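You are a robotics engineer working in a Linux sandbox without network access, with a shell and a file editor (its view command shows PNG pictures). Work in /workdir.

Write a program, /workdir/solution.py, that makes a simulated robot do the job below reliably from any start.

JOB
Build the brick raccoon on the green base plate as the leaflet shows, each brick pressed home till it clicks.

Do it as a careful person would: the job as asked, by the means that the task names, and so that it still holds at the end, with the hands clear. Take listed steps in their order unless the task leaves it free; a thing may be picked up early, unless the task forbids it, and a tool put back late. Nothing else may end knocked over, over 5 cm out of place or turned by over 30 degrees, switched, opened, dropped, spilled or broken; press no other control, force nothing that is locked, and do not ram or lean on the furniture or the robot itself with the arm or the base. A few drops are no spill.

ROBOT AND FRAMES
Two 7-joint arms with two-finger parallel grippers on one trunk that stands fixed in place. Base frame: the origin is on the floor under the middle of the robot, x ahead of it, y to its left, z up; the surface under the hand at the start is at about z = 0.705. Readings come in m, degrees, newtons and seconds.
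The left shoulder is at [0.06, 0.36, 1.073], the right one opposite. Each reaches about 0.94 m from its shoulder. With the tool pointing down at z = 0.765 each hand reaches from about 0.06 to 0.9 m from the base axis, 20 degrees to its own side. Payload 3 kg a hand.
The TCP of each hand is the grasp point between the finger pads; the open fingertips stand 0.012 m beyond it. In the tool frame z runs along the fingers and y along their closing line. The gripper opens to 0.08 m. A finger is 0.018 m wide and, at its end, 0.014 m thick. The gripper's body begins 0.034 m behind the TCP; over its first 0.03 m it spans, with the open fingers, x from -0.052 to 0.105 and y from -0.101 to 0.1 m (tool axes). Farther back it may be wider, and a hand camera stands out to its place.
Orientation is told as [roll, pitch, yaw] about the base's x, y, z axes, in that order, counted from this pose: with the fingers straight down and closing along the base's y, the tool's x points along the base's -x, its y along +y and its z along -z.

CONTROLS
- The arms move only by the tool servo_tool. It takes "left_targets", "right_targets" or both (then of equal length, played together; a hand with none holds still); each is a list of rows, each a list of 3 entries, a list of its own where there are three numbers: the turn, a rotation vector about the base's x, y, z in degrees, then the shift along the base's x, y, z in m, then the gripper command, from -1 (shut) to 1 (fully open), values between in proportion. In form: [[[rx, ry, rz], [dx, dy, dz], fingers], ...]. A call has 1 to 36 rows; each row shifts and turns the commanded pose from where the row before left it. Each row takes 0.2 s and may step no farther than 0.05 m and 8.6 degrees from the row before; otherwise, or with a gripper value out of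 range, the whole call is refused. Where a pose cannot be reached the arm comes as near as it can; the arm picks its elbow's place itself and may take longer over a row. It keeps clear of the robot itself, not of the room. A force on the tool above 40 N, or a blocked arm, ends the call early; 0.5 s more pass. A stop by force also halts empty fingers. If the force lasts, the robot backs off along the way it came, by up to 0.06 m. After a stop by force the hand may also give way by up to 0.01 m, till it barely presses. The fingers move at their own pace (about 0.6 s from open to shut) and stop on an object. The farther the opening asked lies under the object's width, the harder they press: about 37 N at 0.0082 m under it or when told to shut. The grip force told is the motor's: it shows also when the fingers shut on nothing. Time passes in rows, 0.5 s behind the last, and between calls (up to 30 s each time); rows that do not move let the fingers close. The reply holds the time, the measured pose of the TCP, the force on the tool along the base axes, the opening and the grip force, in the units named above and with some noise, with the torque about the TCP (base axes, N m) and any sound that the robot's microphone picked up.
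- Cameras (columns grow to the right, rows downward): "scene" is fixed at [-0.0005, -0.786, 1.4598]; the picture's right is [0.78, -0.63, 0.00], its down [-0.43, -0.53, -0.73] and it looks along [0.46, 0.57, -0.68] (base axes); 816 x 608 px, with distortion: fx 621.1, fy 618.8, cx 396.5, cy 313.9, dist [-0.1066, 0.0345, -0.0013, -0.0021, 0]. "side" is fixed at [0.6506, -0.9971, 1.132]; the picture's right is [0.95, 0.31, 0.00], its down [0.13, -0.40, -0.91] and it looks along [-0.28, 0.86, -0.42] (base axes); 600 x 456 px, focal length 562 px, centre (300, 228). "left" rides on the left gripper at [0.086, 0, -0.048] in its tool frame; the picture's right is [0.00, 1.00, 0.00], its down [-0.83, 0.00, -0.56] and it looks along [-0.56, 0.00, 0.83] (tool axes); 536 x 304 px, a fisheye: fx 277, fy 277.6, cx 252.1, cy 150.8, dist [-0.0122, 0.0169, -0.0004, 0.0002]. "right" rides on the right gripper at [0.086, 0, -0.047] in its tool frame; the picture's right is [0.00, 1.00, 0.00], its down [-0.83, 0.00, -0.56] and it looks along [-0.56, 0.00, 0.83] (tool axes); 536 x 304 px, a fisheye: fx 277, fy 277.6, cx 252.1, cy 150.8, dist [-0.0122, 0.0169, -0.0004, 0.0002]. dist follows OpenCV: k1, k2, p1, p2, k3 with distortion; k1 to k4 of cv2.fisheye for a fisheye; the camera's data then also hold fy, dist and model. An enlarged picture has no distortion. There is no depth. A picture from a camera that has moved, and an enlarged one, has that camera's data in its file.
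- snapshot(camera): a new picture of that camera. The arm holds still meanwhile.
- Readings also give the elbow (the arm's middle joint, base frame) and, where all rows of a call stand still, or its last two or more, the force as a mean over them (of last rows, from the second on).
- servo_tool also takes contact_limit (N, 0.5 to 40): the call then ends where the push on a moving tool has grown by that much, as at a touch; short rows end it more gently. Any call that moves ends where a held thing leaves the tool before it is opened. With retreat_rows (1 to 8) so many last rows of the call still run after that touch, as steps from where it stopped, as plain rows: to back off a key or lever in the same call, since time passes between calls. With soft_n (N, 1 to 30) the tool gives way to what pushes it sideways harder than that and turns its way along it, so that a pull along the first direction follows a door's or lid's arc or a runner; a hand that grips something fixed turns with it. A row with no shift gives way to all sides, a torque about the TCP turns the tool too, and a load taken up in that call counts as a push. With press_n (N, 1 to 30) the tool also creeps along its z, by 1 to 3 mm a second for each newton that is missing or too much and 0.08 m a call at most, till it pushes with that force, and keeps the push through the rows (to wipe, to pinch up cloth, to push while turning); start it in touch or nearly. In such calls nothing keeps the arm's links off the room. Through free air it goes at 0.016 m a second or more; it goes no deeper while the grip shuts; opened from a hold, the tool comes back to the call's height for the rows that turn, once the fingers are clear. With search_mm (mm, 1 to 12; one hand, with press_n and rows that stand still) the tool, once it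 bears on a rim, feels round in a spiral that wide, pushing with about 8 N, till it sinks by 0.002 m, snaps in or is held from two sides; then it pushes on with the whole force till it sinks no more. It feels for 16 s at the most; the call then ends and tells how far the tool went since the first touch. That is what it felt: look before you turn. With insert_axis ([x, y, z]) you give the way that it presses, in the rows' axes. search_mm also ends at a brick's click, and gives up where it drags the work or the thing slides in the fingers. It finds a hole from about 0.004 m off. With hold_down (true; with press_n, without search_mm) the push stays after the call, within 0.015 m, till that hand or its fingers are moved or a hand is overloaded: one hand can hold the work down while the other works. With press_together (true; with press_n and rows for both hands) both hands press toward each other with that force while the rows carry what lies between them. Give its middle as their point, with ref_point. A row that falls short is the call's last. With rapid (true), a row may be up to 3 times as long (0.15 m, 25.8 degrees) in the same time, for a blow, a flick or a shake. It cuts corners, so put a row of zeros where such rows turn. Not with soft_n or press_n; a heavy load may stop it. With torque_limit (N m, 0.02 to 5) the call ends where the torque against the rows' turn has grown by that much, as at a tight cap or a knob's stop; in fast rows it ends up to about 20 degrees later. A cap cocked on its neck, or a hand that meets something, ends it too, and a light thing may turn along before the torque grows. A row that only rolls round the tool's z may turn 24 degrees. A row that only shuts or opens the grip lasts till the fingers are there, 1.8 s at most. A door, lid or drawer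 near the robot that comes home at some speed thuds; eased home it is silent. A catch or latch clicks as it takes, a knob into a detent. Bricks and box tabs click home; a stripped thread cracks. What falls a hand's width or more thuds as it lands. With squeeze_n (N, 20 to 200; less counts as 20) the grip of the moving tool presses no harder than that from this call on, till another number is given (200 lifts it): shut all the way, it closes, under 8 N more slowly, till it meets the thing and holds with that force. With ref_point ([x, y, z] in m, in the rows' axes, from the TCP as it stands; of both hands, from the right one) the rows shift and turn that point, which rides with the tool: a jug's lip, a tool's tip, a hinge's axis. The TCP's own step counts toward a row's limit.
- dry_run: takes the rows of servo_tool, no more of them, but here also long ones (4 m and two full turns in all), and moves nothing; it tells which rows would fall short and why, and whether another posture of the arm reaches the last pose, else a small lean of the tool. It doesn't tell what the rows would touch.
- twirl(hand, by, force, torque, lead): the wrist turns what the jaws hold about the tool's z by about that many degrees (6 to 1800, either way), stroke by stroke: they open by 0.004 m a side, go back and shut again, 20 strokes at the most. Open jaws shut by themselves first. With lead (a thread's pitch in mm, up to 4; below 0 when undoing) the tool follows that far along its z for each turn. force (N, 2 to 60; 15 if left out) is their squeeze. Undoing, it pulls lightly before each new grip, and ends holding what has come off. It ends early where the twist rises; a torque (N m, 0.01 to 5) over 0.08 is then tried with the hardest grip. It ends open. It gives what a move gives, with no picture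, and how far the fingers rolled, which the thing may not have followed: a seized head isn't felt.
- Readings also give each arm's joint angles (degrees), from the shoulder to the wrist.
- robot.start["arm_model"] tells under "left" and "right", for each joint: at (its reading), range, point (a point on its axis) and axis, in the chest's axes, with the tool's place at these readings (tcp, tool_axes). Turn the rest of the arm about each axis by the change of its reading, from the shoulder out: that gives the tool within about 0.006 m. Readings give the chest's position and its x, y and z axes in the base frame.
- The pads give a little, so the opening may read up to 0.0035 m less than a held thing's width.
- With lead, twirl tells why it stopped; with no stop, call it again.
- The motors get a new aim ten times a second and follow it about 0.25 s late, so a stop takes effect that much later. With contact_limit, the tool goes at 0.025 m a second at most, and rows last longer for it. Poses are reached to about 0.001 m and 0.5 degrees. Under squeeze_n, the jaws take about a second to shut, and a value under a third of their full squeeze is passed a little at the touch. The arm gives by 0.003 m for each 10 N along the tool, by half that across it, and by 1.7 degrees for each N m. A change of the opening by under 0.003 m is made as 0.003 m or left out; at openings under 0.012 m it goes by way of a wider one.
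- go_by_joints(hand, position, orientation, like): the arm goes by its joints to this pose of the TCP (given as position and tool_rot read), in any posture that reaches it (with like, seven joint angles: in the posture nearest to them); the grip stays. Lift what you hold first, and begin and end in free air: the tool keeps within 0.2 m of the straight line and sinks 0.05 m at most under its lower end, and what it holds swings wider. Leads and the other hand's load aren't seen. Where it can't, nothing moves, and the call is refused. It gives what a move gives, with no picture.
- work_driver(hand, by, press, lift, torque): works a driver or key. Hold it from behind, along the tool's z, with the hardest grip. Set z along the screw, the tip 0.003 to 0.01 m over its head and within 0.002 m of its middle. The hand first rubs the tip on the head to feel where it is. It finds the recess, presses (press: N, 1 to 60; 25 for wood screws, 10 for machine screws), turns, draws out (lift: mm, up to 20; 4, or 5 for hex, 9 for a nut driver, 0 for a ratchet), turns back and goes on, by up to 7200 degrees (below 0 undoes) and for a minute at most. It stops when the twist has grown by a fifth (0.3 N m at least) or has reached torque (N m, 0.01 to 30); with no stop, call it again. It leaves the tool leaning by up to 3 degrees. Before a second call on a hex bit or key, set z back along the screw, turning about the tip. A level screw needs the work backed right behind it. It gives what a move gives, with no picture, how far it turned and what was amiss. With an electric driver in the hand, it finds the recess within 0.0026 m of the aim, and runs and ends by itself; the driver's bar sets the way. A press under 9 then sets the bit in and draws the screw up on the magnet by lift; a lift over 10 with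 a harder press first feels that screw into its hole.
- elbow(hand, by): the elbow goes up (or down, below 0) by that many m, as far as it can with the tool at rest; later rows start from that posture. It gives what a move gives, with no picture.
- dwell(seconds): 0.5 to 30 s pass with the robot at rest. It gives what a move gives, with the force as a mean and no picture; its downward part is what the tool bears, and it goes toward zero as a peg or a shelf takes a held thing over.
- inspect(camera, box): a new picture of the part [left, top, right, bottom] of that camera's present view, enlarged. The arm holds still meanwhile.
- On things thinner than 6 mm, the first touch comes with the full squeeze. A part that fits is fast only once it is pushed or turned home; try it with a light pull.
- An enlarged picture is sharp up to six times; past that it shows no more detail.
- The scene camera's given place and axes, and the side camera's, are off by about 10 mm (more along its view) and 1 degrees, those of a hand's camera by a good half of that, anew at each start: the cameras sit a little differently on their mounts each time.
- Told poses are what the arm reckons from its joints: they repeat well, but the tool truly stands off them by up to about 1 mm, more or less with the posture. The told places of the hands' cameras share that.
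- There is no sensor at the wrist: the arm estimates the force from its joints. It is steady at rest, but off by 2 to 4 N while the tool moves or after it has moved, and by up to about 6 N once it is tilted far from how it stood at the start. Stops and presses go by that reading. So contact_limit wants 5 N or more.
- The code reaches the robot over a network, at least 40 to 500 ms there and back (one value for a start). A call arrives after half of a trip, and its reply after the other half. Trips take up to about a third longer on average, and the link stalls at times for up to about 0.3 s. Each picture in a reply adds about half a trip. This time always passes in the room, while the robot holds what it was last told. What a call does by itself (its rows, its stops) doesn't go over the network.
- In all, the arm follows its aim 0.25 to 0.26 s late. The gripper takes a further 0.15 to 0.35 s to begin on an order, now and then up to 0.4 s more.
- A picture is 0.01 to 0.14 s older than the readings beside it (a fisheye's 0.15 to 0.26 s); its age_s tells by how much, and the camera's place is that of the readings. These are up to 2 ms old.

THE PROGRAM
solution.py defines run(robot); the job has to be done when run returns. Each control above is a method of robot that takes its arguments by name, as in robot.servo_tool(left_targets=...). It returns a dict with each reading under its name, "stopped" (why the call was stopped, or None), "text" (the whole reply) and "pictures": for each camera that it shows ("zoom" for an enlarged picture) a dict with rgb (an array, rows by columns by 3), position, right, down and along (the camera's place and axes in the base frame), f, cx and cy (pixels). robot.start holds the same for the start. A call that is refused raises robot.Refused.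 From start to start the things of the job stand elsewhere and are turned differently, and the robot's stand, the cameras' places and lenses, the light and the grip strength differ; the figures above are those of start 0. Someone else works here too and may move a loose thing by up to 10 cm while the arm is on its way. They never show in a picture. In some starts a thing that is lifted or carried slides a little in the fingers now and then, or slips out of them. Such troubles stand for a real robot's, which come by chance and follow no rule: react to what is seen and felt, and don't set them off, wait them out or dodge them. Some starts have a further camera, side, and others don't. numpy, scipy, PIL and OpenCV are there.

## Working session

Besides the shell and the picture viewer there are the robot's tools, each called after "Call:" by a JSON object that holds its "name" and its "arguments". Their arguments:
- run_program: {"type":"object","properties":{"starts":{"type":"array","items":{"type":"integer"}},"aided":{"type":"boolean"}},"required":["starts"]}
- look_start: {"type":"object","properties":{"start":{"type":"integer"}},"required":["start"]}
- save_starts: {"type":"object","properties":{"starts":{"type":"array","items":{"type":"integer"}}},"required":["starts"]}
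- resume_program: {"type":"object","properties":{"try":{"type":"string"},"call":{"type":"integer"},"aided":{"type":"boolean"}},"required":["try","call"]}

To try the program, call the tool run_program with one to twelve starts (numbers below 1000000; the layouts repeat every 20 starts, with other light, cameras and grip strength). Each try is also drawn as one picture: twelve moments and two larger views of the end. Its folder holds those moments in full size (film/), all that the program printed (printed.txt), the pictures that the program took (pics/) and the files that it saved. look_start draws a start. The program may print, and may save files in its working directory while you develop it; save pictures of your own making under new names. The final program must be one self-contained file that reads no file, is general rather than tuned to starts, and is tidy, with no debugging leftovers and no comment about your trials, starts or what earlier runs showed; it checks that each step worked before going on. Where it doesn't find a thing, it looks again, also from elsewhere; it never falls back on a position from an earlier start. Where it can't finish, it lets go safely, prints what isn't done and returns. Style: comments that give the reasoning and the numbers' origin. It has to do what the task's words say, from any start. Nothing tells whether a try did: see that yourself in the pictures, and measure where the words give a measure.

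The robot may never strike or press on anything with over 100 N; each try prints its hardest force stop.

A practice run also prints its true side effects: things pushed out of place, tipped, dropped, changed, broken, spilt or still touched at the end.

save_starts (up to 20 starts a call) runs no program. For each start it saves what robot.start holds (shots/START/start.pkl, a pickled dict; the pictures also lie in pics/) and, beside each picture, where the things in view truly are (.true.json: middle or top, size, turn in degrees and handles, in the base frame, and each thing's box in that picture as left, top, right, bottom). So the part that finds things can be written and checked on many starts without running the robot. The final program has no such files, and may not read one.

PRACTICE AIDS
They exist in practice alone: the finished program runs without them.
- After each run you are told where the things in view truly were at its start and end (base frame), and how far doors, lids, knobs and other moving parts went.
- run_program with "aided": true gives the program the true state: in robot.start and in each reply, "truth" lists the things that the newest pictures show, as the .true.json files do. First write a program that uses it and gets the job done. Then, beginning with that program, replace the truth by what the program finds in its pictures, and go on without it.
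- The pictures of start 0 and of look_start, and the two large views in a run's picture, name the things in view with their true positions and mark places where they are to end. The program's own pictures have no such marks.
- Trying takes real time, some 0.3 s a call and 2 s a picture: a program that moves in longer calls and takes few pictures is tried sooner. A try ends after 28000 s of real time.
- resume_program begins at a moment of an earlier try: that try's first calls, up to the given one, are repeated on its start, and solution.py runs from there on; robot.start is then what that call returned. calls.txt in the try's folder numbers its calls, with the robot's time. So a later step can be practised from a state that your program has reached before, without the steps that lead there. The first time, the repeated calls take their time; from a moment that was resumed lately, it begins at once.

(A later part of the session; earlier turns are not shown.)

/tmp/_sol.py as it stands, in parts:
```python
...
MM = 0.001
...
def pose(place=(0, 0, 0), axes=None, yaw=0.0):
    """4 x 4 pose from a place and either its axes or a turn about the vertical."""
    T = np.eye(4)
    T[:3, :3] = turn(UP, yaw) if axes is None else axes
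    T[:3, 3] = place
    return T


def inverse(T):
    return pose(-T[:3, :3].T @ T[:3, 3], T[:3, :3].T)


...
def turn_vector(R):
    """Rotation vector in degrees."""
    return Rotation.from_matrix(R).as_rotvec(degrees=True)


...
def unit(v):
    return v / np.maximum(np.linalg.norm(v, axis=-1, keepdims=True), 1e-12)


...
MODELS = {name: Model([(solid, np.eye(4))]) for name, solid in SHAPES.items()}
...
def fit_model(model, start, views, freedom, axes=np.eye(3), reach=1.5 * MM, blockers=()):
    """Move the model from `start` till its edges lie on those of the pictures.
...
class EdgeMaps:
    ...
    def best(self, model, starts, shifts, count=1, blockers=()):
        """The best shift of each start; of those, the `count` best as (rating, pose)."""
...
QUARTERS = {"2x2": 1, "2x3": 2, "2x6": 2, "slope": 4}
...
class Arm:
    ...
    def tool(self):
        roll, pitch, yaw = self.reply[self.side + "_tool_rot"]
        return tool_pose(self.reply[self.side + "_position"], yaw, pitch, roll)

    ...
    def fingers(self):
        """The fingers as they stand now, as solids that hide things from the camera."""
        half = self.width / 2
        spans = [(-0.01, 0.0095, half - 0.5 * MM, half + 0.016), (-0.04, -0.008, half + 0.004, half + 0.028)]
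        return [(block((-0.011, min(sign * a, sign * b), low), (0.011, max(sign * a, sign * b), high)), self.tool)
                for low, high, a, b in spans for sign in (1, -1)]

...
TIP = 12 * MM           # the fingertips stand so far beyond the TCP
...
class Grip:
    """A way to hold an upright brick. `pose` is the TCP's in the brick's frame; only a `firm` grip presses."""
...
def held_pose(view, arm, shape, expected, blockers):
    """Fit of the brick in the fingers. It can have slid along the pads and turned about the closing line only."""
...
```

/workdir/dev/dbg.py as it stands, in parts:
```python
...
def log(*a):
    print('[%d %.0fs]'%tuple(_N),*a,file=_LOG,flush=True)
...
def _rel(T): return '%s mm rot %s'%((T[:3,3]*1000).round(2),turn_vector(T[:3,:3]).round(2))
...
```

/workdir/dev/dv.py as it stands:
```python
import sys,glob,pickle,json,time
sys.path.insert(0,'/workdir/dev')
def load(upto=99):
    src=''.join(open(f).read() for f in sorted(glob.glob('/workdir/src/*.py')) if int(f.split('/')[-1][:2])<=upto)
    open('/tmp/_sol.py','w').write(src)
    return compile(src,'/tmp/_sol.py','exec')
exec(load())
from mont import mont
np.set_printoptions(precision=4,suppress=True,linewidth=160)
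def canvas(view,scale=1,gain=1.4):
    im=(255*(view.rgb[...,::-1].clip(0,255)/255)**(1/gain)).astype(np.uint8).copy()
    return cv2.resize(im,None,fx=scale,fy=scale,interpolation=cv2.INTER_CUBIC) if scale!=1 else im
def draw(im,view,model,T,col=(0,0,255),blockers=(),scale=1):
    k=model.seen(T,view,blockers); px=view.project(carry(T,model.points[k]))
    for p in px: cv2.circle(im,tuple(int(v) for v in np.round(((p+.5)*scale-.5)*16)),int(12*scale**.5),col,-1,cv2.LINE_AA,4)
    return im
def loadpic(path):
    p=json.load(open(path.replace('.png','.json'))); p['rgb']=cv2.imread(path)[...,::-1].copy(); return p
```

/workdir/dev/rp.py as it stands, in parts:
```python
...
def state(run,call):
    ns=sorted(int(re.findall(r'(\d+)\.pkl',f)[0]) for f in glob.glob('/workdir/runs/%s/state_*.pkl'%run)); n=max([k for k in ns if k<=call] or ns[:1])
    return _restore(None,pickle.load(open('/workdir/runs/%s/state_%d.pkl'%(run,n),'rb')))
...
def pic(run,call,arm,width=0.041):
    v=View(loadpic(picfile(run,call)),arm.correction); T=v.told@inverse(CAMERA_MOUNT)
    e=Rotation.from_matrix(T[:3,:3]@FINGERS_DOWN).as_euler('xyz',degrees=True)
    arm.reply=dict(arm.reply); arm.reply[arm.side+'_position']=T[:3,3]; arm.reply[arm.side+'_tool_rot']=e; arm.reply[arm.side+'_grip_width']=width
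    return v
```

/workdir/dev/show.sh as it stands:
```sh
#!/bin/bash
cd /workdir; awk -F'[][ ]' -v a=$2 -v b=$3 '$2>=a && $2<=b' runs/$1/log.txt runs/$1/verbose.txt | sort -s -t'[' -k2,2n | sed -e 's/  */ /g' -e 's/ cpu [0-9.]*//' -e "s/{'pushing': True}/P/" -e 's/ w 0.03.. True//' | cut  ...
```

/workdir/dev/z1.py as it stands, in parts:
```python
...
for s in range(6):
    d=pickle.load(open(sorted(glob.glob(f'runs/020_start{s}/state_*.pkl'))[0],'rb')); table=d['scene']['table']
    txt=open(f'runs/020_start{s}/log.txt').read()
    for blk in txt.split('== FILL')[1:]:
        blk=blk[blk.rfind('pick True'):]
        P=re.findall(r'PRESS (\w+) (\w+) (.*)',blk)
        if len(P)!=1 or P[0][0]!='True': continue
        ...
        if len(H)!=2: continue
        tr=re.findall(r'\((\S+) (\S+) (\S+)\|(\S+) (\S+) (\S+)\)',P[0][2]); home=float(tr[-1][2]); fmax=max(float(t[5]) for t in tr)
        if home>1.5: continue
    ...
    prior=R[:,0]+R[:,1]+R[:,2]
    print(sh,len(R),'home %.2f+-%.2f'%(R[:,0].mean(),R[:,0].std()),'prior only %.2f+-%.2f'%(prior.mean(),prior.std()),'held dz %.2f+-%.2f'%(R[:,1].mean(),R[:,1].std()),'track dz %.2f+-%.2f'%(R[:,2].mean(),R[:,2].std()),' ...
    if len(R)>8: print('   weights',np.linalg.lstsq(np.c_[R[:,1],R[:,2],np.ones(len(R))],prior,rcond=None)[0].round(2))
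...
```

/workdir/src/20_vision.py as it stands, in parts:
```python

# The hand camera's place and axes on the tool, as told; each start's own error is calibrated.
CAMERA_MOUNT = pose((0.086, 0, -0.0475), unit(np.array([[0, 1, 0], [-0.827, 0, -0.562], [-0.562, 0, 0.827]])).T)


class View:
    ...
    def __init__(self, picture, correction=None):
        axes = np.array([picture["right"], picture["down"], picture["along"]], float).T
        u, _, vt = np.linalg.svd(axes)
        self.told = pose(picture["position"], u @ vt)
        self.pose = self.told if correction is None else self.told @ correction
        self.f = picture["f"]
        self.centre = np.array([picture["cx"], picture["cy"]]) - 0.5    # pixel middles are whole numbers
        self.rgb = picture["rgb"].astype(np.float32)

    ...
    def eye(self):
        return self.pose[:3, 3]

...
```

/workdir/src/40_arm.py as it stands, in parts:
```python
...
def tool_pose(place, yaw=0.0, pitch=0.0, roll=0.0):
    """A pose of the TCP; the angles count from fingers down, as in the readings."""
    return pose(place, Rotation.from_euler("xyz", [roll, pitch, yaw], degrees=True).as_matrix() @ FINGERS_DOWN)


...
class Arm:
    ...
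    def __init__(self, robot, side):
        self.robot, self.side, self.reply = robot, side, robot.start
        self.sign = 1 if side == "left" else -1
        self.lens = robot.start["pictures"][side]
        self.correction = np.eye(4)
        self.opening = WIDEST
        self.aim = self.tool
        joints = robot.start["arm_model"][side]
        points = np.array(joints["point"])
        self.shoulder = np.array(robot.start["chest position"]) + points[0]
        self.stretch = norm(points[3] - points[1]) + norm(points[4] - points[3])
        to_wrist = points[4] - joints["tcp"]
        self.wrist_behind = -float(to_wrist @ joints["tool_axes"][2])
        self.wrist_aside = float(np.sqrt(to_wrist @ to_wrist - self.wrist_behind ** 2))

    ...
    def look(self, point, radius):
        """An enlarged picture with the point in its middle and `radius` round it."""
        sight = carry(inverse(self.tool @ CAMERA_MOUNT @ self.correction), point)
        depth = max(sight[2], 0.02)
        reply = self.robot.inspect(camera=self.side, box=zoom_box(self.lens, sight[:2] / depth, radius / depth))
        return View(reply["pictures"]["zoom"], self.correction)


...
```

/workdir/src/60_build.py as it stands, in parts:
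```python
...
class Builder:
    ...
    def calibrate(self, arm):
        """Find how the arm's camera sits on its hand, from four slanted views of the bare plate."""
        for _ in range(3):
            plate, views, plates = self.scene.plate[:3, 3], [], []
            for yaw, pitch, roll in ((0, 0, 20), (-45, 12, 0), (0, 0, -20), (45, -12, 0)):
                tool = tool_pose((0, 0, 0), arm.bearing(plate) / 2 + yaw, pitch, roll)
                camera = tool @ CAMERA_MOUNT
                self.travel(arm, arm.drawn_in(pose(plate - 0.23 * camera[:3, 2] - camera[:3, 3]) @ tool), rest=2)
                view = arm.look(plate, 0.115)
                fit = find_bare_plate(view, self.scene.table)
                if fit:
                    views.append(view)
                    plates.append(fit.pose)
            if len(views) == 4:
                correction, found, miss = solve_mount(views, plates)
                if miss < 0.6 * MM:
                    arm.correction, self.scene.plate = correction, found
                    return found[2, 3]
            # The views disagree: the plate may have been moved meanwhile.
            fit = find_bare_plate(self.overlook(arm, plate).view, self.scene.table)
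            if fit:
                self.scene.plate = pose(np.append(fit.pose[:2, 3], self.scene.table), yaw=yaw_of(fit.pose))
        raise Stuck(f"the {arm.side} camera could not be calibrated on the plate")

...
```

```bash
cd /workdir/dev && cat > z2.py <<'E'
from rp import *
rows=[]
for s in range(6):
    run=f'020_start{s}'; txt=open(f'../runs/{run}/log.txt').read()
    for blk in txt.split('== FILL')[1:]:
        plan=re.findall(r"PLAN .*-> \('(\w+)', '\w+', '(\w+)', .*'grip', \[(.*?)\]",blk[:blk.rfind('pick True')])
        blk=blk[blk.rfind('pick True'):]
        P=re.findall(r'PRESS (\w+) (\w+) (.*)',blk)
        if len(P)!=1 or P[0][0]!='True': continue
        pre=blk[:blk.find('PRESS')]
        H=[(int(c),[float(x) for x in (a+' '+b).split()]) for c,a,b in re.findall(r'\[(\d+) \d+s\]   held q \S+ \[(.*?)\] mm rot \[(.*?)\]',pre)]
        if len(H)!=2: continue
        tr=re.findall(r'\((\S+) (\S+) (\S+)\|(\S+) (\S+) (\S+)\)',P[0][2]); home=float(tr[-1][2])
        if home>1.5: continue
        h=np.array(H[0][1])+np.array(H[1][1])/2
        side,shape,g=plan[-1]; tips=float(g.split(',')[2])*MM-TIP
        b=state(run,H[0][0]); arm=b.arms[side=='right']; out=[]; w=float(re.findall(r'pick True w (\S+)',blk)[0])
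        for c,_ in H:
            v=pic(run,c,arm,w); best=None
            for q in range(QUARTERS[shape]):
                G=Grip(shape,q,tips,0)
                if abs(G.width-w)>0.004: continue
                exp=arm.tool@inverse(G.pose)
                f=fit_model(MODELS[shape],exp,[v],[3*MM,0.7*MM,3*MM,0.1,0.03,0.2],arm.tool[:3,:3],reach=2*MM,blockers=arm.fingers())
                if best is None or f.quality>best[0].quality: best=f,exp
            f,exp=best; l=held_pose(v,arm,shape,exp,arm.fingers())
            D=lambda f:inverse(arm.tool)@f.pose@inverse(exp)@arm.tool
            out.append([f.quality,l.quality,*(D(f)[:3,3]*1000),turn_vector(D(l)[:3,:3])[1]])
        o=np.mean(out,0); rows.append((s,shape,home,home+h[2]-o[4],o[0],o[1]-o[0],o[5],o[2],o[4],h[0],max(x[1]-x[0] for x in out)))
pickle.dump(rows,open('/tmp/z2.pkl','wb'))
for sh in ('2x2','slope','2x3','2x6'):
    R=np.array([r[2:] for r in rows if r[1]==sh])
    print(sh,'old %.2f+-%.2f'%(R[:,0].mean(),R[:,0].std()),'tight %.2f+-%.2f'%(R[:,1].mean(),R[:,1].std()),'q min %.2f'%R[:,2].min(),'dq',np.sort(R[:,8])[-5:].round(2),'x %.2f+-%.2f'%(R[:,5].mean(),R[:,5].std()),'z %.2f+-%.2f'%(R[:,6].mean(),R[:,6].std()),'old x %.2f+-%.2f'%(R[:,7].mean(),R[:,7].std()))
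for r in rows:
    if abs(r[3])>0.6 or r[-1]>0.04: print(r[:2],np.round(r[2:],2))
E
python z2.py
```

```text
2x2 old -0.03+-0.44 tight 0.58+-1.36 q min 0.33 dq [0.05 0.5  0.52 0.61 0.64] x 0.46+-0.99 z -0.68+-1.37 old x -0.18+-0.78
slope old -0.23+-0.50 tight -0.21+-0.43 q min 0.59 dq [0.03 0.03 0.04 0.04 0.04] x -0.05+-0.45 z -0.18+-0.45 old x -0.22+-0.52
2x3 old 0.08+-0.15 tight 0.40+-1.20 q min 0.37 dq [0.03 0.03 0.04 0.06 0.48] x 0.43+-0.80 z -1.16+-1.14 old x -0.04+-0.48
2x6 old 0.06+-0.15 tight -0.02+-0.14 q min 0.82 dq [0.   0.   0.01 0.01 0.01] x 0.23+-0.24 z -0.49+-0.26 old x 0.13+-0.38
(0, '2x2') [-0.5  -0.82  0.72  0.01  0.49  0.07 -0.28  0.24  0.01]
(0, '2x2') [ 0.7   0.63  0.83  0.01  0.19  1.11 -0.72  1.2   0.03]
(0, '2x2') [ 0.    4.52  0.34  0.48  0.6  -0.93 -1.09 -1.82  0.5 ]
(0, '2x2') [-1.1  -0.81  0.65  0.01  1.33 -1.32 -0.58 -2.59  0.02]
(1, '2x2') [-0.3   0.3   0.82  0.05  1.2   0.19  0.32 -0.47  0.05]
(1, 'slope') [-0.2  -0.11  0.69  0.04  1.92 -0.41  0.73 -0.08  0.04]
(1, '2x2') [-0.1   2.95  0.38  0.45 -0.53 -0.83  0.13  0.08  0.52]
(2, '2x3') [-0.2   1.45  0.37  0.45 -0.32  0.17 -2.38 -0.49  0.48]
(2, '2x3') [ 0.1   4.11  0.78  0.01 -0.71  2.72 -4.46 -0.12  0.02]
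(2, '2x2') [-0.5   4.14  0.85  0.03  1.    2.73 -4.82 -0.4   0.04]
(2, '2x2') [ 0.4   4.12  0.86  0.03 -0.39  2.62 -4.49  0.49  0.03]
(2, '2x2') [-1.8   1.67  0.68  0.04  0.91  1.22 -3.31  0.26  0.04]
(2, '2x2') [-0.4   3.86  0.84 -0.01  1.    2.79 -4.6  -0.09  0.02]
(2, '2x2') [-0.4   1.25  0.37  0.52  1.37  2.25 -1.78 -0.94  0.61]
(2, '2x2') [-0.4   3.77  0.76  0.02 -0.72  3.05 -4.29  0.03  0.03]
(2, '2x2') [ 0.1  -0.97  0.33  0.6  -0.25  1.47  0.84 -1.26  0.64]
(3, '2x2') [-0.5  -0.37  0.82  0.05  1.25 -0.25 -0.22 -0.65  0.05]
(3, '2x2') [-0.1   0.21  0.81  0.04  1.41  0.94 -0.36  0.35  0.05]
(4, 'slope') [-1.2  -1.38  0.76  0.04 -2.81  0.44 -0.63  0.38  0.04]
(5, '2x3') [ 0.3  -0.06  0.81  0.03 -0.67  0.59 -0.97  0.27  0.06]
(5, 'slope') [-1.   -0.69  0.86  0.02  0.93  0.44 -1.1  -0.03  0.03]
```

```bash
cd /workdir && python - <<'E'
import re
p='src/20_vision.py'; s=open(p).read()
s=s.replace('''# The hand camera's place and axes on the tool, as told; each start's own error is calibrated.
CAMERA_MOUNT = pose((0.086, 0, -0.0475), unit(np.array([[0, 1, 0], [-0.827, 0, -0.562], [-0.562, 0, 0.827]])).T)
''','''def camera_pose(picture):
    """The camera's pose as told with a picture, its rounded axes made square again."""
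    u, _, vt = np.linalg.svd(np.array([picture["right"], picture["down"], picture["along"]], float).T)
    return pose(picture["position"], u @ vt)
''')
s=s.replace('''        axes = np.array([picture["right"], picture["down"], picture["along"]], float).T
        u, _, vt = np.linalg.svd(axes)
        self.told = pose(picture["position"], u @ vt)
''','''        self.told = camera_pose(picture)
''')
open(p,'w').write(s)
p='src/40_arm.py'; s=open(p).read()
s=s.replace('''        self.correction = np.eye(4)
''','''        self.mount = inverse(self.tool) @ camera_pose(self.lens)
        self.correction = np.eye(4)
''').replace('self.tool @ CAMERA_MOUNT @','self.tool @ self.mount @')
open(p,'w').write(s)
p='src/60_build.py'; s=open(p).read()
s=s.replace('tool @ CAMERA_MOUNT','tool @ arm.mount')
open(p,'w').write(s)
p='dev/rp.py'; s=open(p).read()
s=s.replace("T=v.told@inverse(CAMERA_MOUNT)","T=v.told@inverse(mount(run,arm))")
s+='''
def mount(run,arm):
    if hasattr(arm,'mount'): return arm.mount
    d=pickle.load(open('/workdir/shots/%s/start.pkl'%run.split('start')[1],'rb')); r,p,y=d[arm.side+'_tool_rot']
    arm.mount=inverse(tool_pose(d[arm.side+'_position'],y,p,r))@camera_pose(d['pictures'][arm.side]); return arm.mount
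'''
open(p,'w').write(s)
E
grep -n CAMERA_MOUNT src/*; ls shots; cd dev; python z2.py; python - <<'E'
from rp import *
for s in range(20):
    class A: side='left'
    a=A(); print(s,_rel(inverse(pose((0,0,0), unit(np.array([[0, 1, 0], [-0.827, 0, -0.562], [-0.562, 0, 0.827]])).T).T)).split('rot')[1] if 0 else '', (mount('start%d'%s,a)[:3,3]*1000).round(1), a.mount[:3,2].round(3))
E
```

```text
0
1
10
11
12
13
14
15
16
17
18
19
2
3
4
5
6
7
8
9
2x2 old -0.03+-0.44 tight 0.17+-0.86 q min 0.34 dq [0.05 0.05 0.06 0.5  0.52] x -0.18+-0.63 z -0.27+-0.49 old x -0.18+-0.78
slope old -0.23+-0.50 tight -0.31+-0.44 q min 0.60 dq [0.03 0.03 0.03 0.04 0.04] x -0.29+-0.61 z -0.08+-0.45 old x -0.22+-0.52
2x3 old 0.08+-0.15 tight 0.00+-0.19 q min 0.78 dq [0.02 0.03 0.03 0.03 0.05] x -0.07+-0.50 z -0.76+-0.35 old x -0.04+-0.48
2x6 old 0.06+-0.15 tight -0.07+-0.21 q min 0.82 dq [-0.    0.    0.    0.    0.01] x 0.10+-0.37 z -0.44+-0.36 old x 0.13+-0.38
(0, '2x2') [-0.5  -0.62  0.72  0.    0.19 -0.13 -0.49  0.24  0.01]
(0, '2x2') [ 0.    4.5   0.34  0.47  0.74 -0.9  -1.06 -1.82  0.5 ]
(0, '2x2') [-1.1  -0.84  0.65  0.02  1.3  -1.28 -0.55 -2.59  0.02]
(1, '2x2') [-0.3  -0.76  0.8   0.    0.54  0.38 -0.09  0.56  0.01]
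(1, '2x2') [-0.3   0.41  0.82  0.05  1.19  0.19  0.21 -0.47  0.06]
(1, 'slope') [-0.2  -0.93  0.74  0.    0.25  0.76  0.51  0.6   0.01]
(1, 'slope') [-0.2  -0.02  0.7   0.04  1.93 -0.41  0.64 -0.08  0.04]
(1, '2x2') [-0.1   3.07  0.39  0.45 -0.5  -0.84  0.    0.08  0.52]
(2, '2x2') [-1.8  -1.01  0.75  0.04  1.95 -0.01 -0.64  0.26  0.04]
(2, '2x2') [-0.4   0.37  0.87  0.04  1.65 -0.93 -0.9  -0.94  0.05]
(2, '2x2') [-0.3  -0.64  0.91  0.    0.21 -1.31  0.15 -0.66  0.  ]
(3, '2x2') [-0.5  -0.27  0.82  0.05  1.29 -0.51 -0.32 -0.65  0.05]
(3, '2x2') [ 0.    0.43  0.81  0.04  1.13 -0.75 -0.24 -0.93  0.04]
(4, 'slope') [-1.2  -1.3   0.76  0.04 -2.81 -0.12 -0.71  0.38  0.04]
(5, '2x3') [ 0.3  -0.18  0.81  0.03 -0.65  0.44 -0.85  0.27  0.05]
(5, 'slope') [-1.   -0.81  0.86  0.03  0.95  0.29 -0.98 -0.03  0.03]
0  [ 86.   -0.  -47.5] [-0.562  0.     0.827]
1  [ 86.1   0.5 -47.2] [-0.562 -0.002  0.827]
2  [ 85.1   0.2 -47.4] [-0.562 -0.003  0.827]
3  [ 85.2  -0.2 -47.3] [-0.561 -0.002  0.828]
4  [ 85.4  -0.1 -47.5] [-0.562 -0.     0.827]
5  [ 86.1  -0.5 -47.4] [-0.562  0.     0.827]
6  [ 86.1   0.2 -47.3] [-0.562 -0.002  0.827]
7  [ 85.4  -0.2 -47.8] [-0.563 -0.001  0.827]
8  [ 84.1   0.6 -45.5] [-0.564  0.     0.826]
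9  [ 85.8   0.3 -47.4] [-0.564  0.001  0.826]
10  [ 85.1   0.  -47.5] [-0.562  0.001  0.827]
11  [ 85.9   0.3 -47.5] [-0.562 -0.002  0.827]
12  [ 86.3   0.1 -47.4] [-0.562 -0.     0.827]
13  [ 85.9   0.5 -47.6] [-0.564 -0.     0.826]
14  [ 86.1  -0.2 -47.6] [-0.563  0.     0.827]
15  [ 85.6  -0.6 -47.2] [-0.562 -0.     0.827]
16  [ 86.1   0.3 -47.6] [-0.562  0.     0.827]
17  [ 85.7   0.5 -47.4] [-0.563  0.     0.827]
18  [ 85.9  -0.6 -47.3] [-0.562 -0.001  0.827]
19  [ 86.1  -0.4 -47.5] [-0.562 -0.     0.827]
```

```bash
cd /workdir && grep -n "force" runs/020_start*/log.txt | cut -c1-420; dev/show.sh 020_start3 286 301 170; dev/show.sh 020_start2 408 426 170; dev/show.sh 020_start5 452 469 170
```

```text
runs/020_start3/log.txt:41:[95 196s]   servo right 2 {} pos [0.6428, -0.0551, 0.7307] F [-1.4, -0.2, 0.7] w 0.0307 stops so far: 1, the hardest at 40 N | stopped in row 1 (right hand): the force on the tool passed its limit at 40 N (the readings are from after the stop); the commanded pose is now the measured one
runs/020_start5/log.txt:248:[467 899s]   servo left 2 {} pos [0.57, -0.0456, 0.8461] F [-0.4, 0.5, 2.1] w 0.0308 heard: click | stops so far: 1, the hardest at 40 N | stopped in row 2 (left hand): the force on the tool passed its limit at 40 N (the readings are from after the stop); the commanded pose is now the measured one
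[286 523s] left 2 {} tool [733.5 17.5 794.4] aim-tool [-0.19 -0.15 0.35] [-0.24 -0.03 -0.04] F [ 1.2 -0.5 -1.3]
[287 523s] held q 0.64 [ 0.26 0.03 -0.09] mm rot [-0.02 -0.87 0. ]
[287 523s] track {} ('q 0.75', '(0.6971 -0.0123 0.7065 y-141.2)', 'tilt', [0.49, -0.57], 'last 0.00')
[288 526s] left 2 {} tool [734.2 18.3 796.6] aim-tool [-0.2 -0.22 -0.37] [ 0.17 -0.11 0. ] F [ 0.1 0.3 -2.5]
[289 527s] left 2 {} tool [733.9 17.8 796.1] aim-tool [-0. 0.11 -0.04] [-0.08 0.1 -0. ] F [ 1.2 -0.5 -2.3]
[290 528s] left 3 P tool [734.2 17.7 792. ] aim-tool [-0.58 0.4 -1.47] [-0.05 0.21 0. ] F [0.2 1.4 2.6]
[291 529s] left 2 P tool [734.4 17.6 791.6] aim-tool [-0.5 0.36 -3.27] [-0.05 0.21 0.1 ] F [-1.3 2.2 7. ]
[292 530s] left 2 P tool [734.3 17.6 791.6] aim-tool [-0.66 0.49 -5.47] [0.03 0.28 0.1 ] F [-0.3 1.5 8.6]
[293 531s] left 2 P tool [734.3 17.7 789.5] aim-tool [-1.05 0.59 -5.57] [0.03 0.28 0.1 ] F [0.1 2.5 9.6]
[294 532s] left 2 P tool [734.4 17.6 789.2] aim-tool [-1.17 0.7 -7.47] [-0.05 0.21 0. ] F [-0.9 3. 12.9]
[295 534s] left 2 P tool [734.3 17.7 789.1] aim-tool [-1.4 0.77 -9.57] [0.03 0.28 0. ] F [ 2.9 2.5 15.3]
[296 535s] left 2 P tool [734.4 17.7 789.1] aim-tool [ -1.87 0.96 -11.77] [0.09 0.2 0. ] F [ 0.8 2.7 18.8]
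[297 536s] left 2 P tool [734.4 17.7 789. ] aim-tool [ -2.26 1.16 -13.87] [0.17 0.26 0.01] F [ 0. 3.7 22.3]
[298 537s] left 2 P tool [734.5 17.6 788.9] aim-tool [ -2.73 1.44 -15.97] [0.25 0.32 0.01] F [-0.4 4.2 26.4]
[299 538s] servo left 2 {} pos [0.7346, 0.0177, 0.7886] F [-1.0, 2.2, 27.5] w 0.0307 heard: click | stops so far: 1, the hardest at 40 N
[299 538s] left 2 P tool [734.6 17.7 788.6] aim-tool [ -3.2 1.53 -17.87] [0.26 0.46 0.01] F [-1. 2.2 27.5]
[300 539s] PRESS True slope (0.6 -0.1 6.1|0 0 -2) (0.0 0.1 5.6|1 -0 -2) (0.1 0.4 1.5|0 1 3) (0.2 0.6 1.1|-1 2 7) (0.1 0.5 1.1|-0 2 9) (0.1 0.5 -1.0|0 2 10) (0.1 0.6 -1.3|
[300 539s] left 2 P tool [734.6 17.7 788.5] aim-tool [0. 0. 0.1] [0. 0. 0.] F [ 1.2 -0.7 -0.6]
[301 540s] left 2 {} tool [734.6 17.8 788.5] aim-tool [ 0. -0.06 0.06] [0. 0. 0.] F [ 1.3 -0.2 -0.2]
[408 684s] left 2 {} tool [590.6 -4.5 852. ] aim-tool [-0.1 0.08 0.18] [-0.27 0.06 0.01] F [ 1.8 0.6 -4.5]
[409 684s] held q 0.85 [-0.14 0.04 -0.17] mm rot [-0.04 -0.03 -0.02]
[409 684s] track {} ('q 0.73', '(0.5883 -0.0189 0.7069 y-101.2)', 'tilt', [0.4, -0.19], 'last 0.00')
[410 687s] left 2 {} tool [590.6 -4.7 853.1] aim-tool [-0.06 -0.04 0.17] [ 0.07 -0.13 -0.05] F [ 2.2 0.8 -4.2]
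[411 688s] left 3 P tool [590.9 -4.8 850. ] aim-tool [-0.55 0.15 -2.13] [-0.13 0.15 -0.07] F [0.9 2.1 2.1]
[412 689s] left 2 P tool [591.3 -5.1 849.8] aim-tool [-0.83 0.37 -4.13] [0.17 0.09 0.03] F [0. 2.5 6.2]
[413 690s] left 2 P tool [591.3 -5. 849.5] aim-tool [-1.09 0.45 -6.03] [ 0.31 0.27 -0.07] F [-0.3 3. 10. ]
[414 691s] left 2 P tool [591.2 -4.9 849.1] aim-tool [-1.24 0.52 -7.83] [ 0.31 0.27 -0.07] F [-1.6 4.2 13.7]
[415 692s] left 2 P tool [591.2 -4.9 849. ] aim-tool [-1.47 0.68 -9.93] [ 0.42 0.35 -0.07] F [-1. 3.4 17.1]
[416 693s] left 2 P tool [591.2 -5. 848.8] aim-tool [ -1.75 0.96 -11.93] [ 0.44 0.45 -0.06] F [-2.3 4.2 20.9]
[417 694s] left 2 P tool [591.3 -5.1 848.6] aim-tool [ -2.11 1.24 -13.93] [ 0.35 0.47 -0.06] F [-3.5 5.3 24.7]
[418 695s] left 2 P tool [591.1 -5.2 848.5] aim-tool [ -2.17 1.52 -16.03] [0.19 0.7 0.04] F [-2.3 4. 28. ]
[419 696s] left 2 P tool [591.1 -5.2 848.5] aim-tool [ -2.28 1.6 -17.03] [0.19 0.7 0.04] F [-2.6 4.2 28.7]
[420 697s] left 2 P tool [591.3 -5. 846.8] aim-tool [ -2.61 1.49 -16.33] [0.09 0.72 0.04] F [-1.8 4.5 28.8]
[421 698s] left 2 P tool [591.4 -5. 846.8] aim-tool [ -2.62 1.43 -17.33] [0.19 0.7 0.04] F [-2.8 4.7 31.4]
[422 699s] left 2 P tool [591.4 -5. 846.7] aim-tool [ -2.75 1.52 -18.23] [0.29 0.68 0.04] F [-3.4 5.3 33.3]
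[423 700s] left 2 P tool [591.4 -4.9 846.5] aim-tool [ -2.87 1.5 -19.03] [ 0.4 0.76 -0.06] F [-1.3 3.4 33.4]
[424 702s] PRESS False 2x6 (0.2 0.1 5.2|2 1 -4) (0.1 0.4 2.1|1 2 2) (-0.1 0.8 1.9|0 2 6) (-0.0 0.8 1.6|-0 3 10) (0.0 0.7 1.2|-2 4 14) (0.0 0.7 1.1|-1 3 17) (-0.1 0.7 0.9|
[424 702s] left 2 P tool [591.3 -5. 846.4] aim-tool [0.1 0.1 0.1] [-0.02 -0.1 0.1 ] F [ 2.1 -0.1 -1. ]
[425 702s] left 2 {} tool [590.4 -4.4 854.7] aim-tool [ 0.07 -0.24 0.11] [-0. 0.15 -0.04] F [ 1.2 2.1 -3.9]
[426 702s] held q 0.85 [0.07 0.2 0.05] mm rot [ 0.02 -0.36 0.08]
[426 702s] track {} None
[452 880s] left 2 {} tool [569.4 -44.8 851.9] aim-tool [-0.13 -0.03 0.62] [-0.03 0.09 0.08] F [ 0.8 -1.1 -0.6]
[453 880s] held q 0.82 [-0.15 0.1 -0.37] mm rot [-0.06 -0.02 -0.02]
[453 880s] track {} ('q 0.66', '(0.5540 -0.0516 0.7073 y-156.6)', 'tilt', [-0.09, 0.22], 'last 0.46')
[454 882s] left 2 {} tool [569.5 -44.8 852.4] aim-tool [ 0.28 -0.07 0.51] [-0.09 -0.15 -0.02] F [-0.3 -0.1 -1.4]
[455 884s] left 2 {} tool [569.7 -44.7 852.9] aim-tool [ 0.15 -0.13 0.18] [-0.09 -0.15 -0.02] F [-0.6 -0.7 -1. ]
[456 885s] left 3 P tool [569.9 -45.1 849.4] aim-tool [-0.12 0.31 -1.72] [ 0.11 0.2 -0.04] F [-1.6 -0.2 2.3]
[457 887s] left 2 P tool [569.9 -45.2 849.4] aim-tool [ 0.03 0.29 -3.92] [ 0.11 0.2 -0.04] F [-2.9 0.7 7. ]
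[458 888s] left 2 P tool [570. -45.2 849.3] aim-tool [-0.33 0.5 -6.02] [ 0.11 0.2 -0.04] F [-4.2 1.4 10.9]
[459 889s] left 2 P tool [570.1 -45.3 849.1] aim-tool [-0.69 0.81 -8.02] [ 0.16 0.33 -0.04] F [-3.3 1.5 16.5]
[460 890s] left 2 P tool [570.1 -45.3 849.1] aim-tool [ -0.94 1. -10.22] [ 0.16 0.33 -0.04] F [-4.6 2.3 20.7]
[461 892s] left 2 P tool [570.1 -45.3 849. ] aim-tool [ -1.21 1.22 -12.32] [ 0.29 0.28 -0.04] F [-6.3 1.7 25. ]
[462 893s] left 2 P tool [570.1 -45.3 848.9] aim-tool [ -1.47 1.42 -14.42] [ 0.44 0.45 -0.04] F [-4.6 1.1 28.5]
[463 894s] left 2 P tool [570.2 -45. 848.7] aim-tool [ -1.68 1.21 -15.22] [ 0.44 0.45 -0.04] F [-5.3 1.3 30.4]
[464 896s] left 2 P tool [570.2 -45. 848.6] aim-tool [ -1.78 1.29 -16.12] [ 0.4 0.54 -0.04] F [-5.7 1.8 32.8]
[465 897s] left 2 P tool [570.2 -45. 848.5] aim-tool [ -1.89 1.38 -17.02] [ 0.4 0.54 -0.04] F [-6.6 2.4 34.9]
[466 898s] left 2 P tool [570.3 -45. 848.5] aim-tool [ -2.1 1.47 -18.02] [ 0.4 0.54 -0.04] F [-6.4 2.3 34.8]
[467 899s] servo left 2 {} pos [0.57, -0.0456, 0.8461] F [-0.4, 0.5, 2.1] w 0.0308 heard: click | stops so far: 1, the hardest at 40 N | stopped in row 2 (left hand): the
[467 899s] left 2 P tool [570. -45.6 846.1] aim-tool [0. 0. 0.] [0. 0. 0.] F [-0.4 0.5 2.1] w 0.0308 False
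[468 901s] PRESS True 2x6 (0.4 0.3 4.7|-0 -0 -1) (0.2 0.3 5.2|-1 -1 -1) (0.1 -0.2 1.7|-2 -0 2) (0.2 -0.3 1.7|-3 1 7) (0.1 -0.3 1.6|-4 1 11) (0.0 -0.4 1.4|-3 2 16) (0.0 -0
[468 901s] left 2 P tool [570.8 -45.5 846.1] aim-tool [-0.8 -0.1 0. ] [ 0. -0. -0.] F [-0.3 0.3 0.3]
[469 902s] left 2 {} tool [570.8 -45.5 846.1] aim-tool [-0.52 -0.07 0. ] [ 0. -0. -0.] F [ 0.5 -0.8 0.2]
```

```bash
cd /workdir && dev/show.sh 020_start3 84 98 170; grep -E "^9[3-6] " runs/020_start3/calls.txt | cut -c1-200
```

```text
[84 184s] right 3 {'contact_limit': 8} tool [641.5 -55.6 738.7] aim-tool [-0.05 -0.16 -0.49] [0.16 0.05 0.05] F [-1.1 0.3 0.8]
[85 184s] held q 0.86 [ 0.22 -0.11 0.25] mm rot [ 0.01 0.07 -0.01]
[85 184s] track {} ('q 0.77', '(0.6914 -0.0147 0.7053 y-140.5)', 'tilt', [-0.03, 0.01], 'last 0.00')
[86 186s] right 2 {} tool [641.4 -55.9 736.7] aim-tool [ 0.04 0.1 -0.05] [0.16 0.01 0.07] F [-1.4 1. 0.5]
[87 188s] right 3 P tool [641.7 -55.5 733.9] aim-tool [-0.57 -0.42 -2.77] [-0.18 0.06 0.1 ] F [-0.9 2. 6.1]
[88 189s] right 2 P tool [641.7 -55.5 733.5] aim-tool [-0.44 -0.35 -4.57] [-0.1 0.12 0.1 ] F [-2.5 1. 9.5]
[89 190s] right 2 P tool [642.1 -55.4 731.1] aim-tool [-1.22 -0.65 -4.37] [-0.12 -0.02 0.1 ] F [-3.3 0.5 9.9]
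[90 191s] right 2 P tool [642.4 -55.2 731.1] aim-tool [-1.48 -0.83 -6.57] [-0.12 -0.02 0.1 ] F [-3. 0.8 15.3]
[91 192s] right 2 P tool [642.6 -55.1 731.1] aim-tool [-2.15 -1.17 -8.77] [-0.05 -0.1 0.1 ] F [-3.6 0.4 17. ]
[92 193s] right 2 P tool [642.6 -55.1 731.2] aim-tool [ -2.61 -1.42 -11.07] [-0.1 0.12 0.1 ] F [-4. 1.3 20.5]
[93 194s] right 2 P tool [642.7 -55. 731.1] aim-tool [ -3.2 -1.77 -13.17] [-0.09 0.26 0.1 ] F [-1.5 0.8 22.3]
[94 196s] right 2 P tool [642.8 -54.9 730.7] aim-tool [ -3.75 -2.11 -14.97] [-0.15 0.34 0.1 ] F [-4.9 0.2 27.8]
[95 196s] servo right 2 {} pos [0.6428, -0.0551, 0.7307] F [-1.4, -0.2, 0.7] w 0.0307 stops so far: 1, the hardest at 40 N | stopped in row 1 (right hand): the force on t
[95 196s] PRESS True 2x2 (0.0 -0.1 5.6|-1 1 0) (-0.4 0.0 2.8|-1 2 6) (-0.4 0.0 2.4|-2 1 10) (-0.7 -0.1 -0.0|-3 0 10) (-1.1 -0.2 -0.1|-3 1 15) (-1.3 -0.2 -0.1|-4 0 17) (-1
[95 196s] right 2 P tool [642.8 -55.1 730.7] aim-tool [0. 0. 0.] [0. 0. 0.] F [-1.4 -0.2 0.7] w 0.0307 False
[96 198s] right 2 {} tool [642.7 -55.1 730.7] aim-tool [0.06 0. 0. ] [0.01 0.09 0. ] F [-1.3 0.2 0.3]
[97 199s] right 3 {} tool [643. -55.2 760.6] aim-tool [-0.15 0.06 0.06] [0.01 0.06 0. ] F [-0.7 -0.5 0.4]
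[98 199s] track {} ('q 0.86', '(0.6925 -0.0142 0.7052 y-140.8)', 'tilt', [-0.02, 0.08], 'last 0.84')
[98 199s] == FILL step 3: grey 2x6 at stud -1
[98 199s] PLAN step 3: grey 2x6 at stud -1 -> ('right', 'grey', '2x6', '(0.5406 -0.2166 0.7098 y88.3)', 'grip', [0.0, 0.0, 19.5], 'open 38', 'cost 0.6', 'slot')
93 194.5 s servo_tool
94 195.6 s servo_tool
95 196.4 s servo_tool
96 197.7 s servo_tool
```

```bash
cd /workdir && for s in 0 1 4; do n=$(grep -n "pick False" runs/020_start$s/log.txt | head -1 | sed 's/.*\[\([0-9]*\) .*/\1/'); echo "== $s $n"; dev/show.sh 020_start$s $((n-6)) $((n+8)) 210; done
```

```text
== 0 82
[76 166s] right 10 {} tool [ 413.8 -139.7 814.8] aim-tool [ 0.29 -0.13 -0.21] [-0.1 -0.01 -0.09] F [ 1.7 1. -0.6] w 0.0418 True
[77 166s] notice [('grey', '2x2', 0.71, 0.91)] patches 1 missing 0
[77 166s] PLAN step 2: grey 2x2 at stud +4 -> ('right', 'grey', '2x2', '(0.4135 -0.1404 0.7051 y51.4)', 'grip', [0.0, 0.0, 19.5], 'open 41', 'cost 0.0', 'slot')
[78 170s] right 5 {} tool [ 413.8 -140.5 749.7] aim-tool [-0.18 0.09 0.26] [-0.09 -0.01 0.1 ] F [ 1.6 0.8 -0.2] w 0.0418 True
[79 172s] right 2 {'contact_limit': 9} tool [ 413.8 -140.4 724.6] aim-tool [-0.18 0.02 0. ] [-0.09 -0.01 0.1 ] F [0.4 0.6 0. ] w 0.0418 True
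[80 174s] right 2 {} tool [ 413.7 -140.4 724.7] aim-tool [-0.05 0.02 -0.06] [-0.11 0.03 0.06] F [0.4 0.5 0.2] w 0.0 True
[81 175s] right 2 {} tool [ 413.7 -140.4 724.7] aim-tool [-0.04 0.01 -0.04] [-0.02 -0.02 0.04] F [0.4 0.5 0.1] w 0.0408 True
[82 177s] pick False w 0.0408
[82 177s] PLAN step 2: grey 2x2 at stud +4 -> ('right', 'grey', '2x2', '(0.4135 -0.1404 0.7051 y51.4)', 'grip', [0.0, 0.0, 19.5], 'open 41', 'cost 0.0', 'slot')
[82 177s] right 3 {} tool [ 413.2 -140.7 764.6] aim-tool [0.3 0.2 0.04] [-0.06 0.03 0.03] F [ 1. 0.8 -1.4] w 0.0408 True
[83 179s] right 6 {} tool [ 413.7 -140.5 814.5] aim-tool [-0.12 0.09 0.07] [ 0.06 -0.05 0.1 ] F [ 0.7 0.2 -1.9] w 0.0408 True
[84 179s] notice [('grey', '2x2', 0.74, 0.81)] patches 1 missing 0
[85 185s] right 13 {} tool [ 433.2 -140.1 1010.2] aim-tool [ 0.2 -0.17 -0.15] [ 0.06 -0.13 -0.09] F [ 1.6 0.5 -0.4] w 0.0798 True
[86 185s] track {} ('q 0.79', '(0.4947 -0.0326 0.7051 y-173.5)', 'tilt', [-0.01, -0.02], 'last 0.66')
[86 185s] notice [('grey', '2x6', 0.82, 0.76), ('black', '2x2', 0.81, 0.23), ('grey', '2x2', 0.78, 0.78), ('grey', '2x2', 0.72, 0.78)] patches 4 missing 0
[86 185s] SEARCH done, missing 0
[86 185s] PLAN step 2: grey 2x2 at stud +4 -> ('right', 'grey', '2x2', '(0.4917 -0.1323 0.7050 y50.1)', 'grip', [0.0, 0.0, 19.5], 'open 41', 'cost 0.0', 'slot')
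[87 200s] right 13 {} tool [ 492.2 -132.2 814.5] aim-tool [-0.34 -0.05 -0.02] [-0. -0.09 -0.12] F [0.7 0.6 0.1] w 0.0408 True
[88 200s] notice [('grey', '2x2', 0.77, 0.9)] patches 0 missing 0
[88 200s] PLAN step 2: grey 2x2 at stud +4 -> ('right', 'grey', '2x2', '(0.4913 -0.1318 0.7051 y50.7)', 'grip', [0.0, 0.0, 19.5], 'open 41', 'cost 0.0', 'slot')
[89 203s] right 5 {} tool [ 491.6 -132. 750.3] aim-tool [-0.18 0.12 -0.12] [ 0.01 -0.09 -0.05] F [-0.4 2.2 -0.6] w 0.0408 True
[90 205s] right 2 {'contact_limit': 9} tool [ 491.7 -132.1 724.8] aim-tool [-0.24 0.19 -0.12] [ 0.05 -0.04 -0.05] F [2.1 1.1 1.1] w 0.0408 True
== 1 43
[37 100s] right 14 {} tool [500. -53.9 813.5] aim-tool [0.22 0.09 0.23] [ 0.02 -0.02 0.07] F [-3.6 1.6 -0.7] w 0.041 True
[38 100s] notice [('black', '2x3', 0.88, 0.25)] patches 0 missing 0
[38 100s] PLAN step 2: black 2x3 at stud -3 -> ('right', 'black', '2x3', '(0.5008 -0.0535 0.7038 y28.8)', 'grip', [0.0, 0.0, 19.5], 'open 41', 'cost 0.0', 'slot')
[39 103s] right 5 {} tool [501.1 -53.5 748.5] aim-tool [-0.17 -0.02 0.2 ] [ 0.03 -0.06 -0.11] F [-4. -1. 0.2] w 0.041 True
[40 105s] right 2 {'contact_limit': 9} tool [501. -53.5 723.2] aim-tool [-0.1 -0.02 0.07] [ 0.09 -0.03 -0.11] F [-3.8 1.2 1.8] w 0.041 True
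[41 106s] right 2 {} tool [500.9 -53.5 723.3] aim-tool [-0. -0.01 -0.02] [ 0. -0.05 -0.07] F [-3.8 1.2 1.7] w 0.0 True
[42 108s] right 2 {} tool [500.9 -53.5 723.2] aim-tool [-0. -0.01 0.05] [ 0.06 0. -0.04] F [-3.8 1.2 1.8] w 0.0406 True
[43 109s] pick False w 0.0406
[43 109s] PLAN step 2: black 2x3 at stud -3 -> ('right', 'black', '2x3', '(0.5008 -0.0535 0.7038 y28.8)', 'grip', [0.0, 0.0, 19.5], 'open 41', 'cost 0.0', 'slot')
[43 109s] right 3 {} tool [500.8 -53.4 763.7] aim-tool [ 0.06 -0.07 -0.29] [-0.05 0.03 -0.03] F [-2.4 0.4 -0.8] w 0.0406 True
[44 111s] right 6 {} tool [501. -53.8 813.4] aim-tool [-0.11 0.17 -0.06] [ 0.05 -0.07 -0.11] F [-0.1 0.9 0.3] w 0.0406 True
[45 111s] notice [('black', '2x3', 0.85, 0.35)] patches 0 missing 0
[46 116s] right 11 {} tool [ 520.6 -53.7 1009.4] aim-tool [0.16 0.11 0.1 ] [0. 0.06 0.06] F [-2.9 -1.7 1.6] w 0.0796 True
[47 116s] notice [('grey', '2x2', 0.8, 0.7), ('black', '2x3', 0.79, 0.28), ('grey', 'slope', 0.77, 0.9), ('grey', '2x2', 0.75, 0.77), ('grey', '2x2', 0.72, 0.85)] patches 3 missing 0
[47 116s] SEARCH done, missing 0
[47 116s] PLAN step 2: black 2x3 at stud -3 -> ('right', 'black', '2x3', '(0.5588 -0.0997 0.7040 y24.9)', 'grip', [0.0, 0.0, 19.5], 'open 57', 'cost 0.0', 'slot')
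[48 130s] right 21 {} tool [557.5 -99.5 813.8] aim-tool [ 0.82 -0.15 -0.18] [0.01 0.07 0.07] F [-0.9 0.9 0.5] w 0.0566 True
[49 130s] notice [('black', '2x3', 0.86, 0.27)] patches 2 missing 0
[49 130s] PLAN step 2: black 2x3 at stud -3 -> ('right', 'black', '2x3', '(0.5587 -0.0996 0.7037 y24.6)', 'grip', [0.0, 0.0, 19.5], 'open 57', 'cost 0.0', 'slot')
[50 136s] right 5 {} tool [557.8 -98.9 749.5] aim-tool [ 0.58 -0.42 -0.5 ] [ 0.02 -0.2 0.18] F [-3.1 0.4 1.5] w 0.0566 True
[51 138s] right 2 {'contact_limit': 9} tool [558.8 -99.1 723.7] aim-tool [-0.07 -0.29 -0.31] [-0.01 -0.15 0.18] F [-1.7 -1.7 0.3] w 0.0566 True
== 4 43
[37 104s] right 16 {} tool [ 690.3 -253.5 819.2] aim-tool [0.09 0.01 0.1 ] [0.14 0.07 0.02] F [ 2.3 -2.9 -0.8] w 0.0411 True
[38 104s] notice [('black', '2x3', 0.9, 0.31), ('black', '2x2', 0.83, 0.34), ('grey', '2x2', 0.77, 0.86)] patches 1 missing 0
[38 104s] PLAN step 2: black 2x3 at stud -3 -> ('right', 'black', '2x3', '(0.6898 -0.2527 0.7096 y88.9)', 'grip', [0.0, 0.0, 19.5], 'open 41', 'cost 0.0', 'slot')
[39 109s] right 5 {} tool [ 689.6 -253. 755. ] aim-tool [ 0.16 0.17 -0.24] [ 0.13 -0. -0.18] F [ 1.6 -3.5 -0.9] w 0.0411 True
[40 111s] right 2 {'contact_limit': 9} tool [ 689.9 -252.7 729.8] aim-tool [-0.03 -0.03 -0.43] [ 0.13 -0. 0.14] F [ 1.8 -1. -0.9] w 0.0411 True
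[41 113s] right 2 {} tool [ 689.8 -252.8 729.8] aim-tool [ 0.04 0.05 -0.28] [ 0.08 -0. 0.09] F [ 1.7 -0.9 -1.2] w 0.0 True
[42 114s] right 2 {} tool [ 689.8 -252.8 729.8] aim-tool [ 0.03 0.03 -0.18] [ 0.05 -0. 0.06] F [ 1.7 -0.8 -1.1] w 0.0406 True
[43 116s] pick False w 0.0406
[43 116s] PLAN step 2: black 2x3 at stud -3 -> ('right', 'black', '2x3', '(0.6898 -0.2527 0.7096 y88.9)', 'grip', [0.0, 0.0, 19.5], 'open 41', 'cost 0.0', 'slot')
[43 116s] right 3 {} tool [ 689.8 -252.6 769.7] aim-tool [ 0.02 -0.11 -0.05] [ 0.04 -0. 0.04] F [ 1.1 -2.1 -2. ] w 0.0406 True
[44 118s] right 6 {} tool [ 689.6 -252.7 818.9] aim-tool [ 0.16 -0.05 0.15] [-0.13 -0. -0.18] F [ 2.7 -1.5 -0.5] w 0.0406 True
[45 118s] notice [('black', '2x3', 0.91, 0.29), ('black', '2x2', 0.84, 0.35), ('grey', '2x2', 0.77, 0.8)] patches 1 missing 0
[46 126s] right 18 {} tool [ 709.7 -252.7 1009.7] aim-tool [ 0.1 -0.04 0.25] [ 0.06 0.19 -0.02] F [ 2.2 -2.6 0.3] w 0.0801 True
[47 126s] notice [('black', '2x3', 0.89, 0.28), ('black', 'slope', 0.89, 0.35), ('black', '2x2', 0.84, 0.3), ('grey', '2x2', 0.83, 0.69), ('grey', '2x2', 0.8, 0.79), ('grey', '2x6', 0.8, 0.69), ('black', '2x2',
[47 126s] SEARCH done, missing 0
[47 126s] PLAN step 2: black 2x3 at stud -3 -> ('right', 'black', '2x3', '(0.5624 -0.3563 0.7100 y124.9)', 'grip', [0.0, 0.0, 19.5], 'open 41', 'cost 0.0', 'slot')
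[48 139s] right 23 {} tool [ 560.6 -355.2 819.4] aim-tool [0. 0. 0.] [-0. -0. -0.] F [ 2.3 -1.6 -0.5] w 0.0411 True
[49 139s] notice [('black', '2x3', 0.91, 0.27)] patches 1 missing 0
[49 139s] PLAN step 2: black 2x3 at stud -3 -> ('right', 'black', '2x3', '(0.5619 -0.3562 0.7096 y124.8)', 'grip', [0.0, 0.0, 19.5], 'open 41', 'cost 0.0', 'slot')
[50 143s] right 5 {} tool [ 562. -356.7 754.7] aim-tool [-0.09 0.35 -0.08] [ 0.04 -0.05 0. ] F [ 2.4 -1. -1.6] w 0.0411 True
[51 145s] right 2 {'contact_limit': 9} tool [ 562.3 -356.4 729.1] aim-tool [-0.28 0.15 -0.01] [ 0.04 -0.05 -0.06] F [ 2.8 -0.9 -0.4] w 0.0411 True
```

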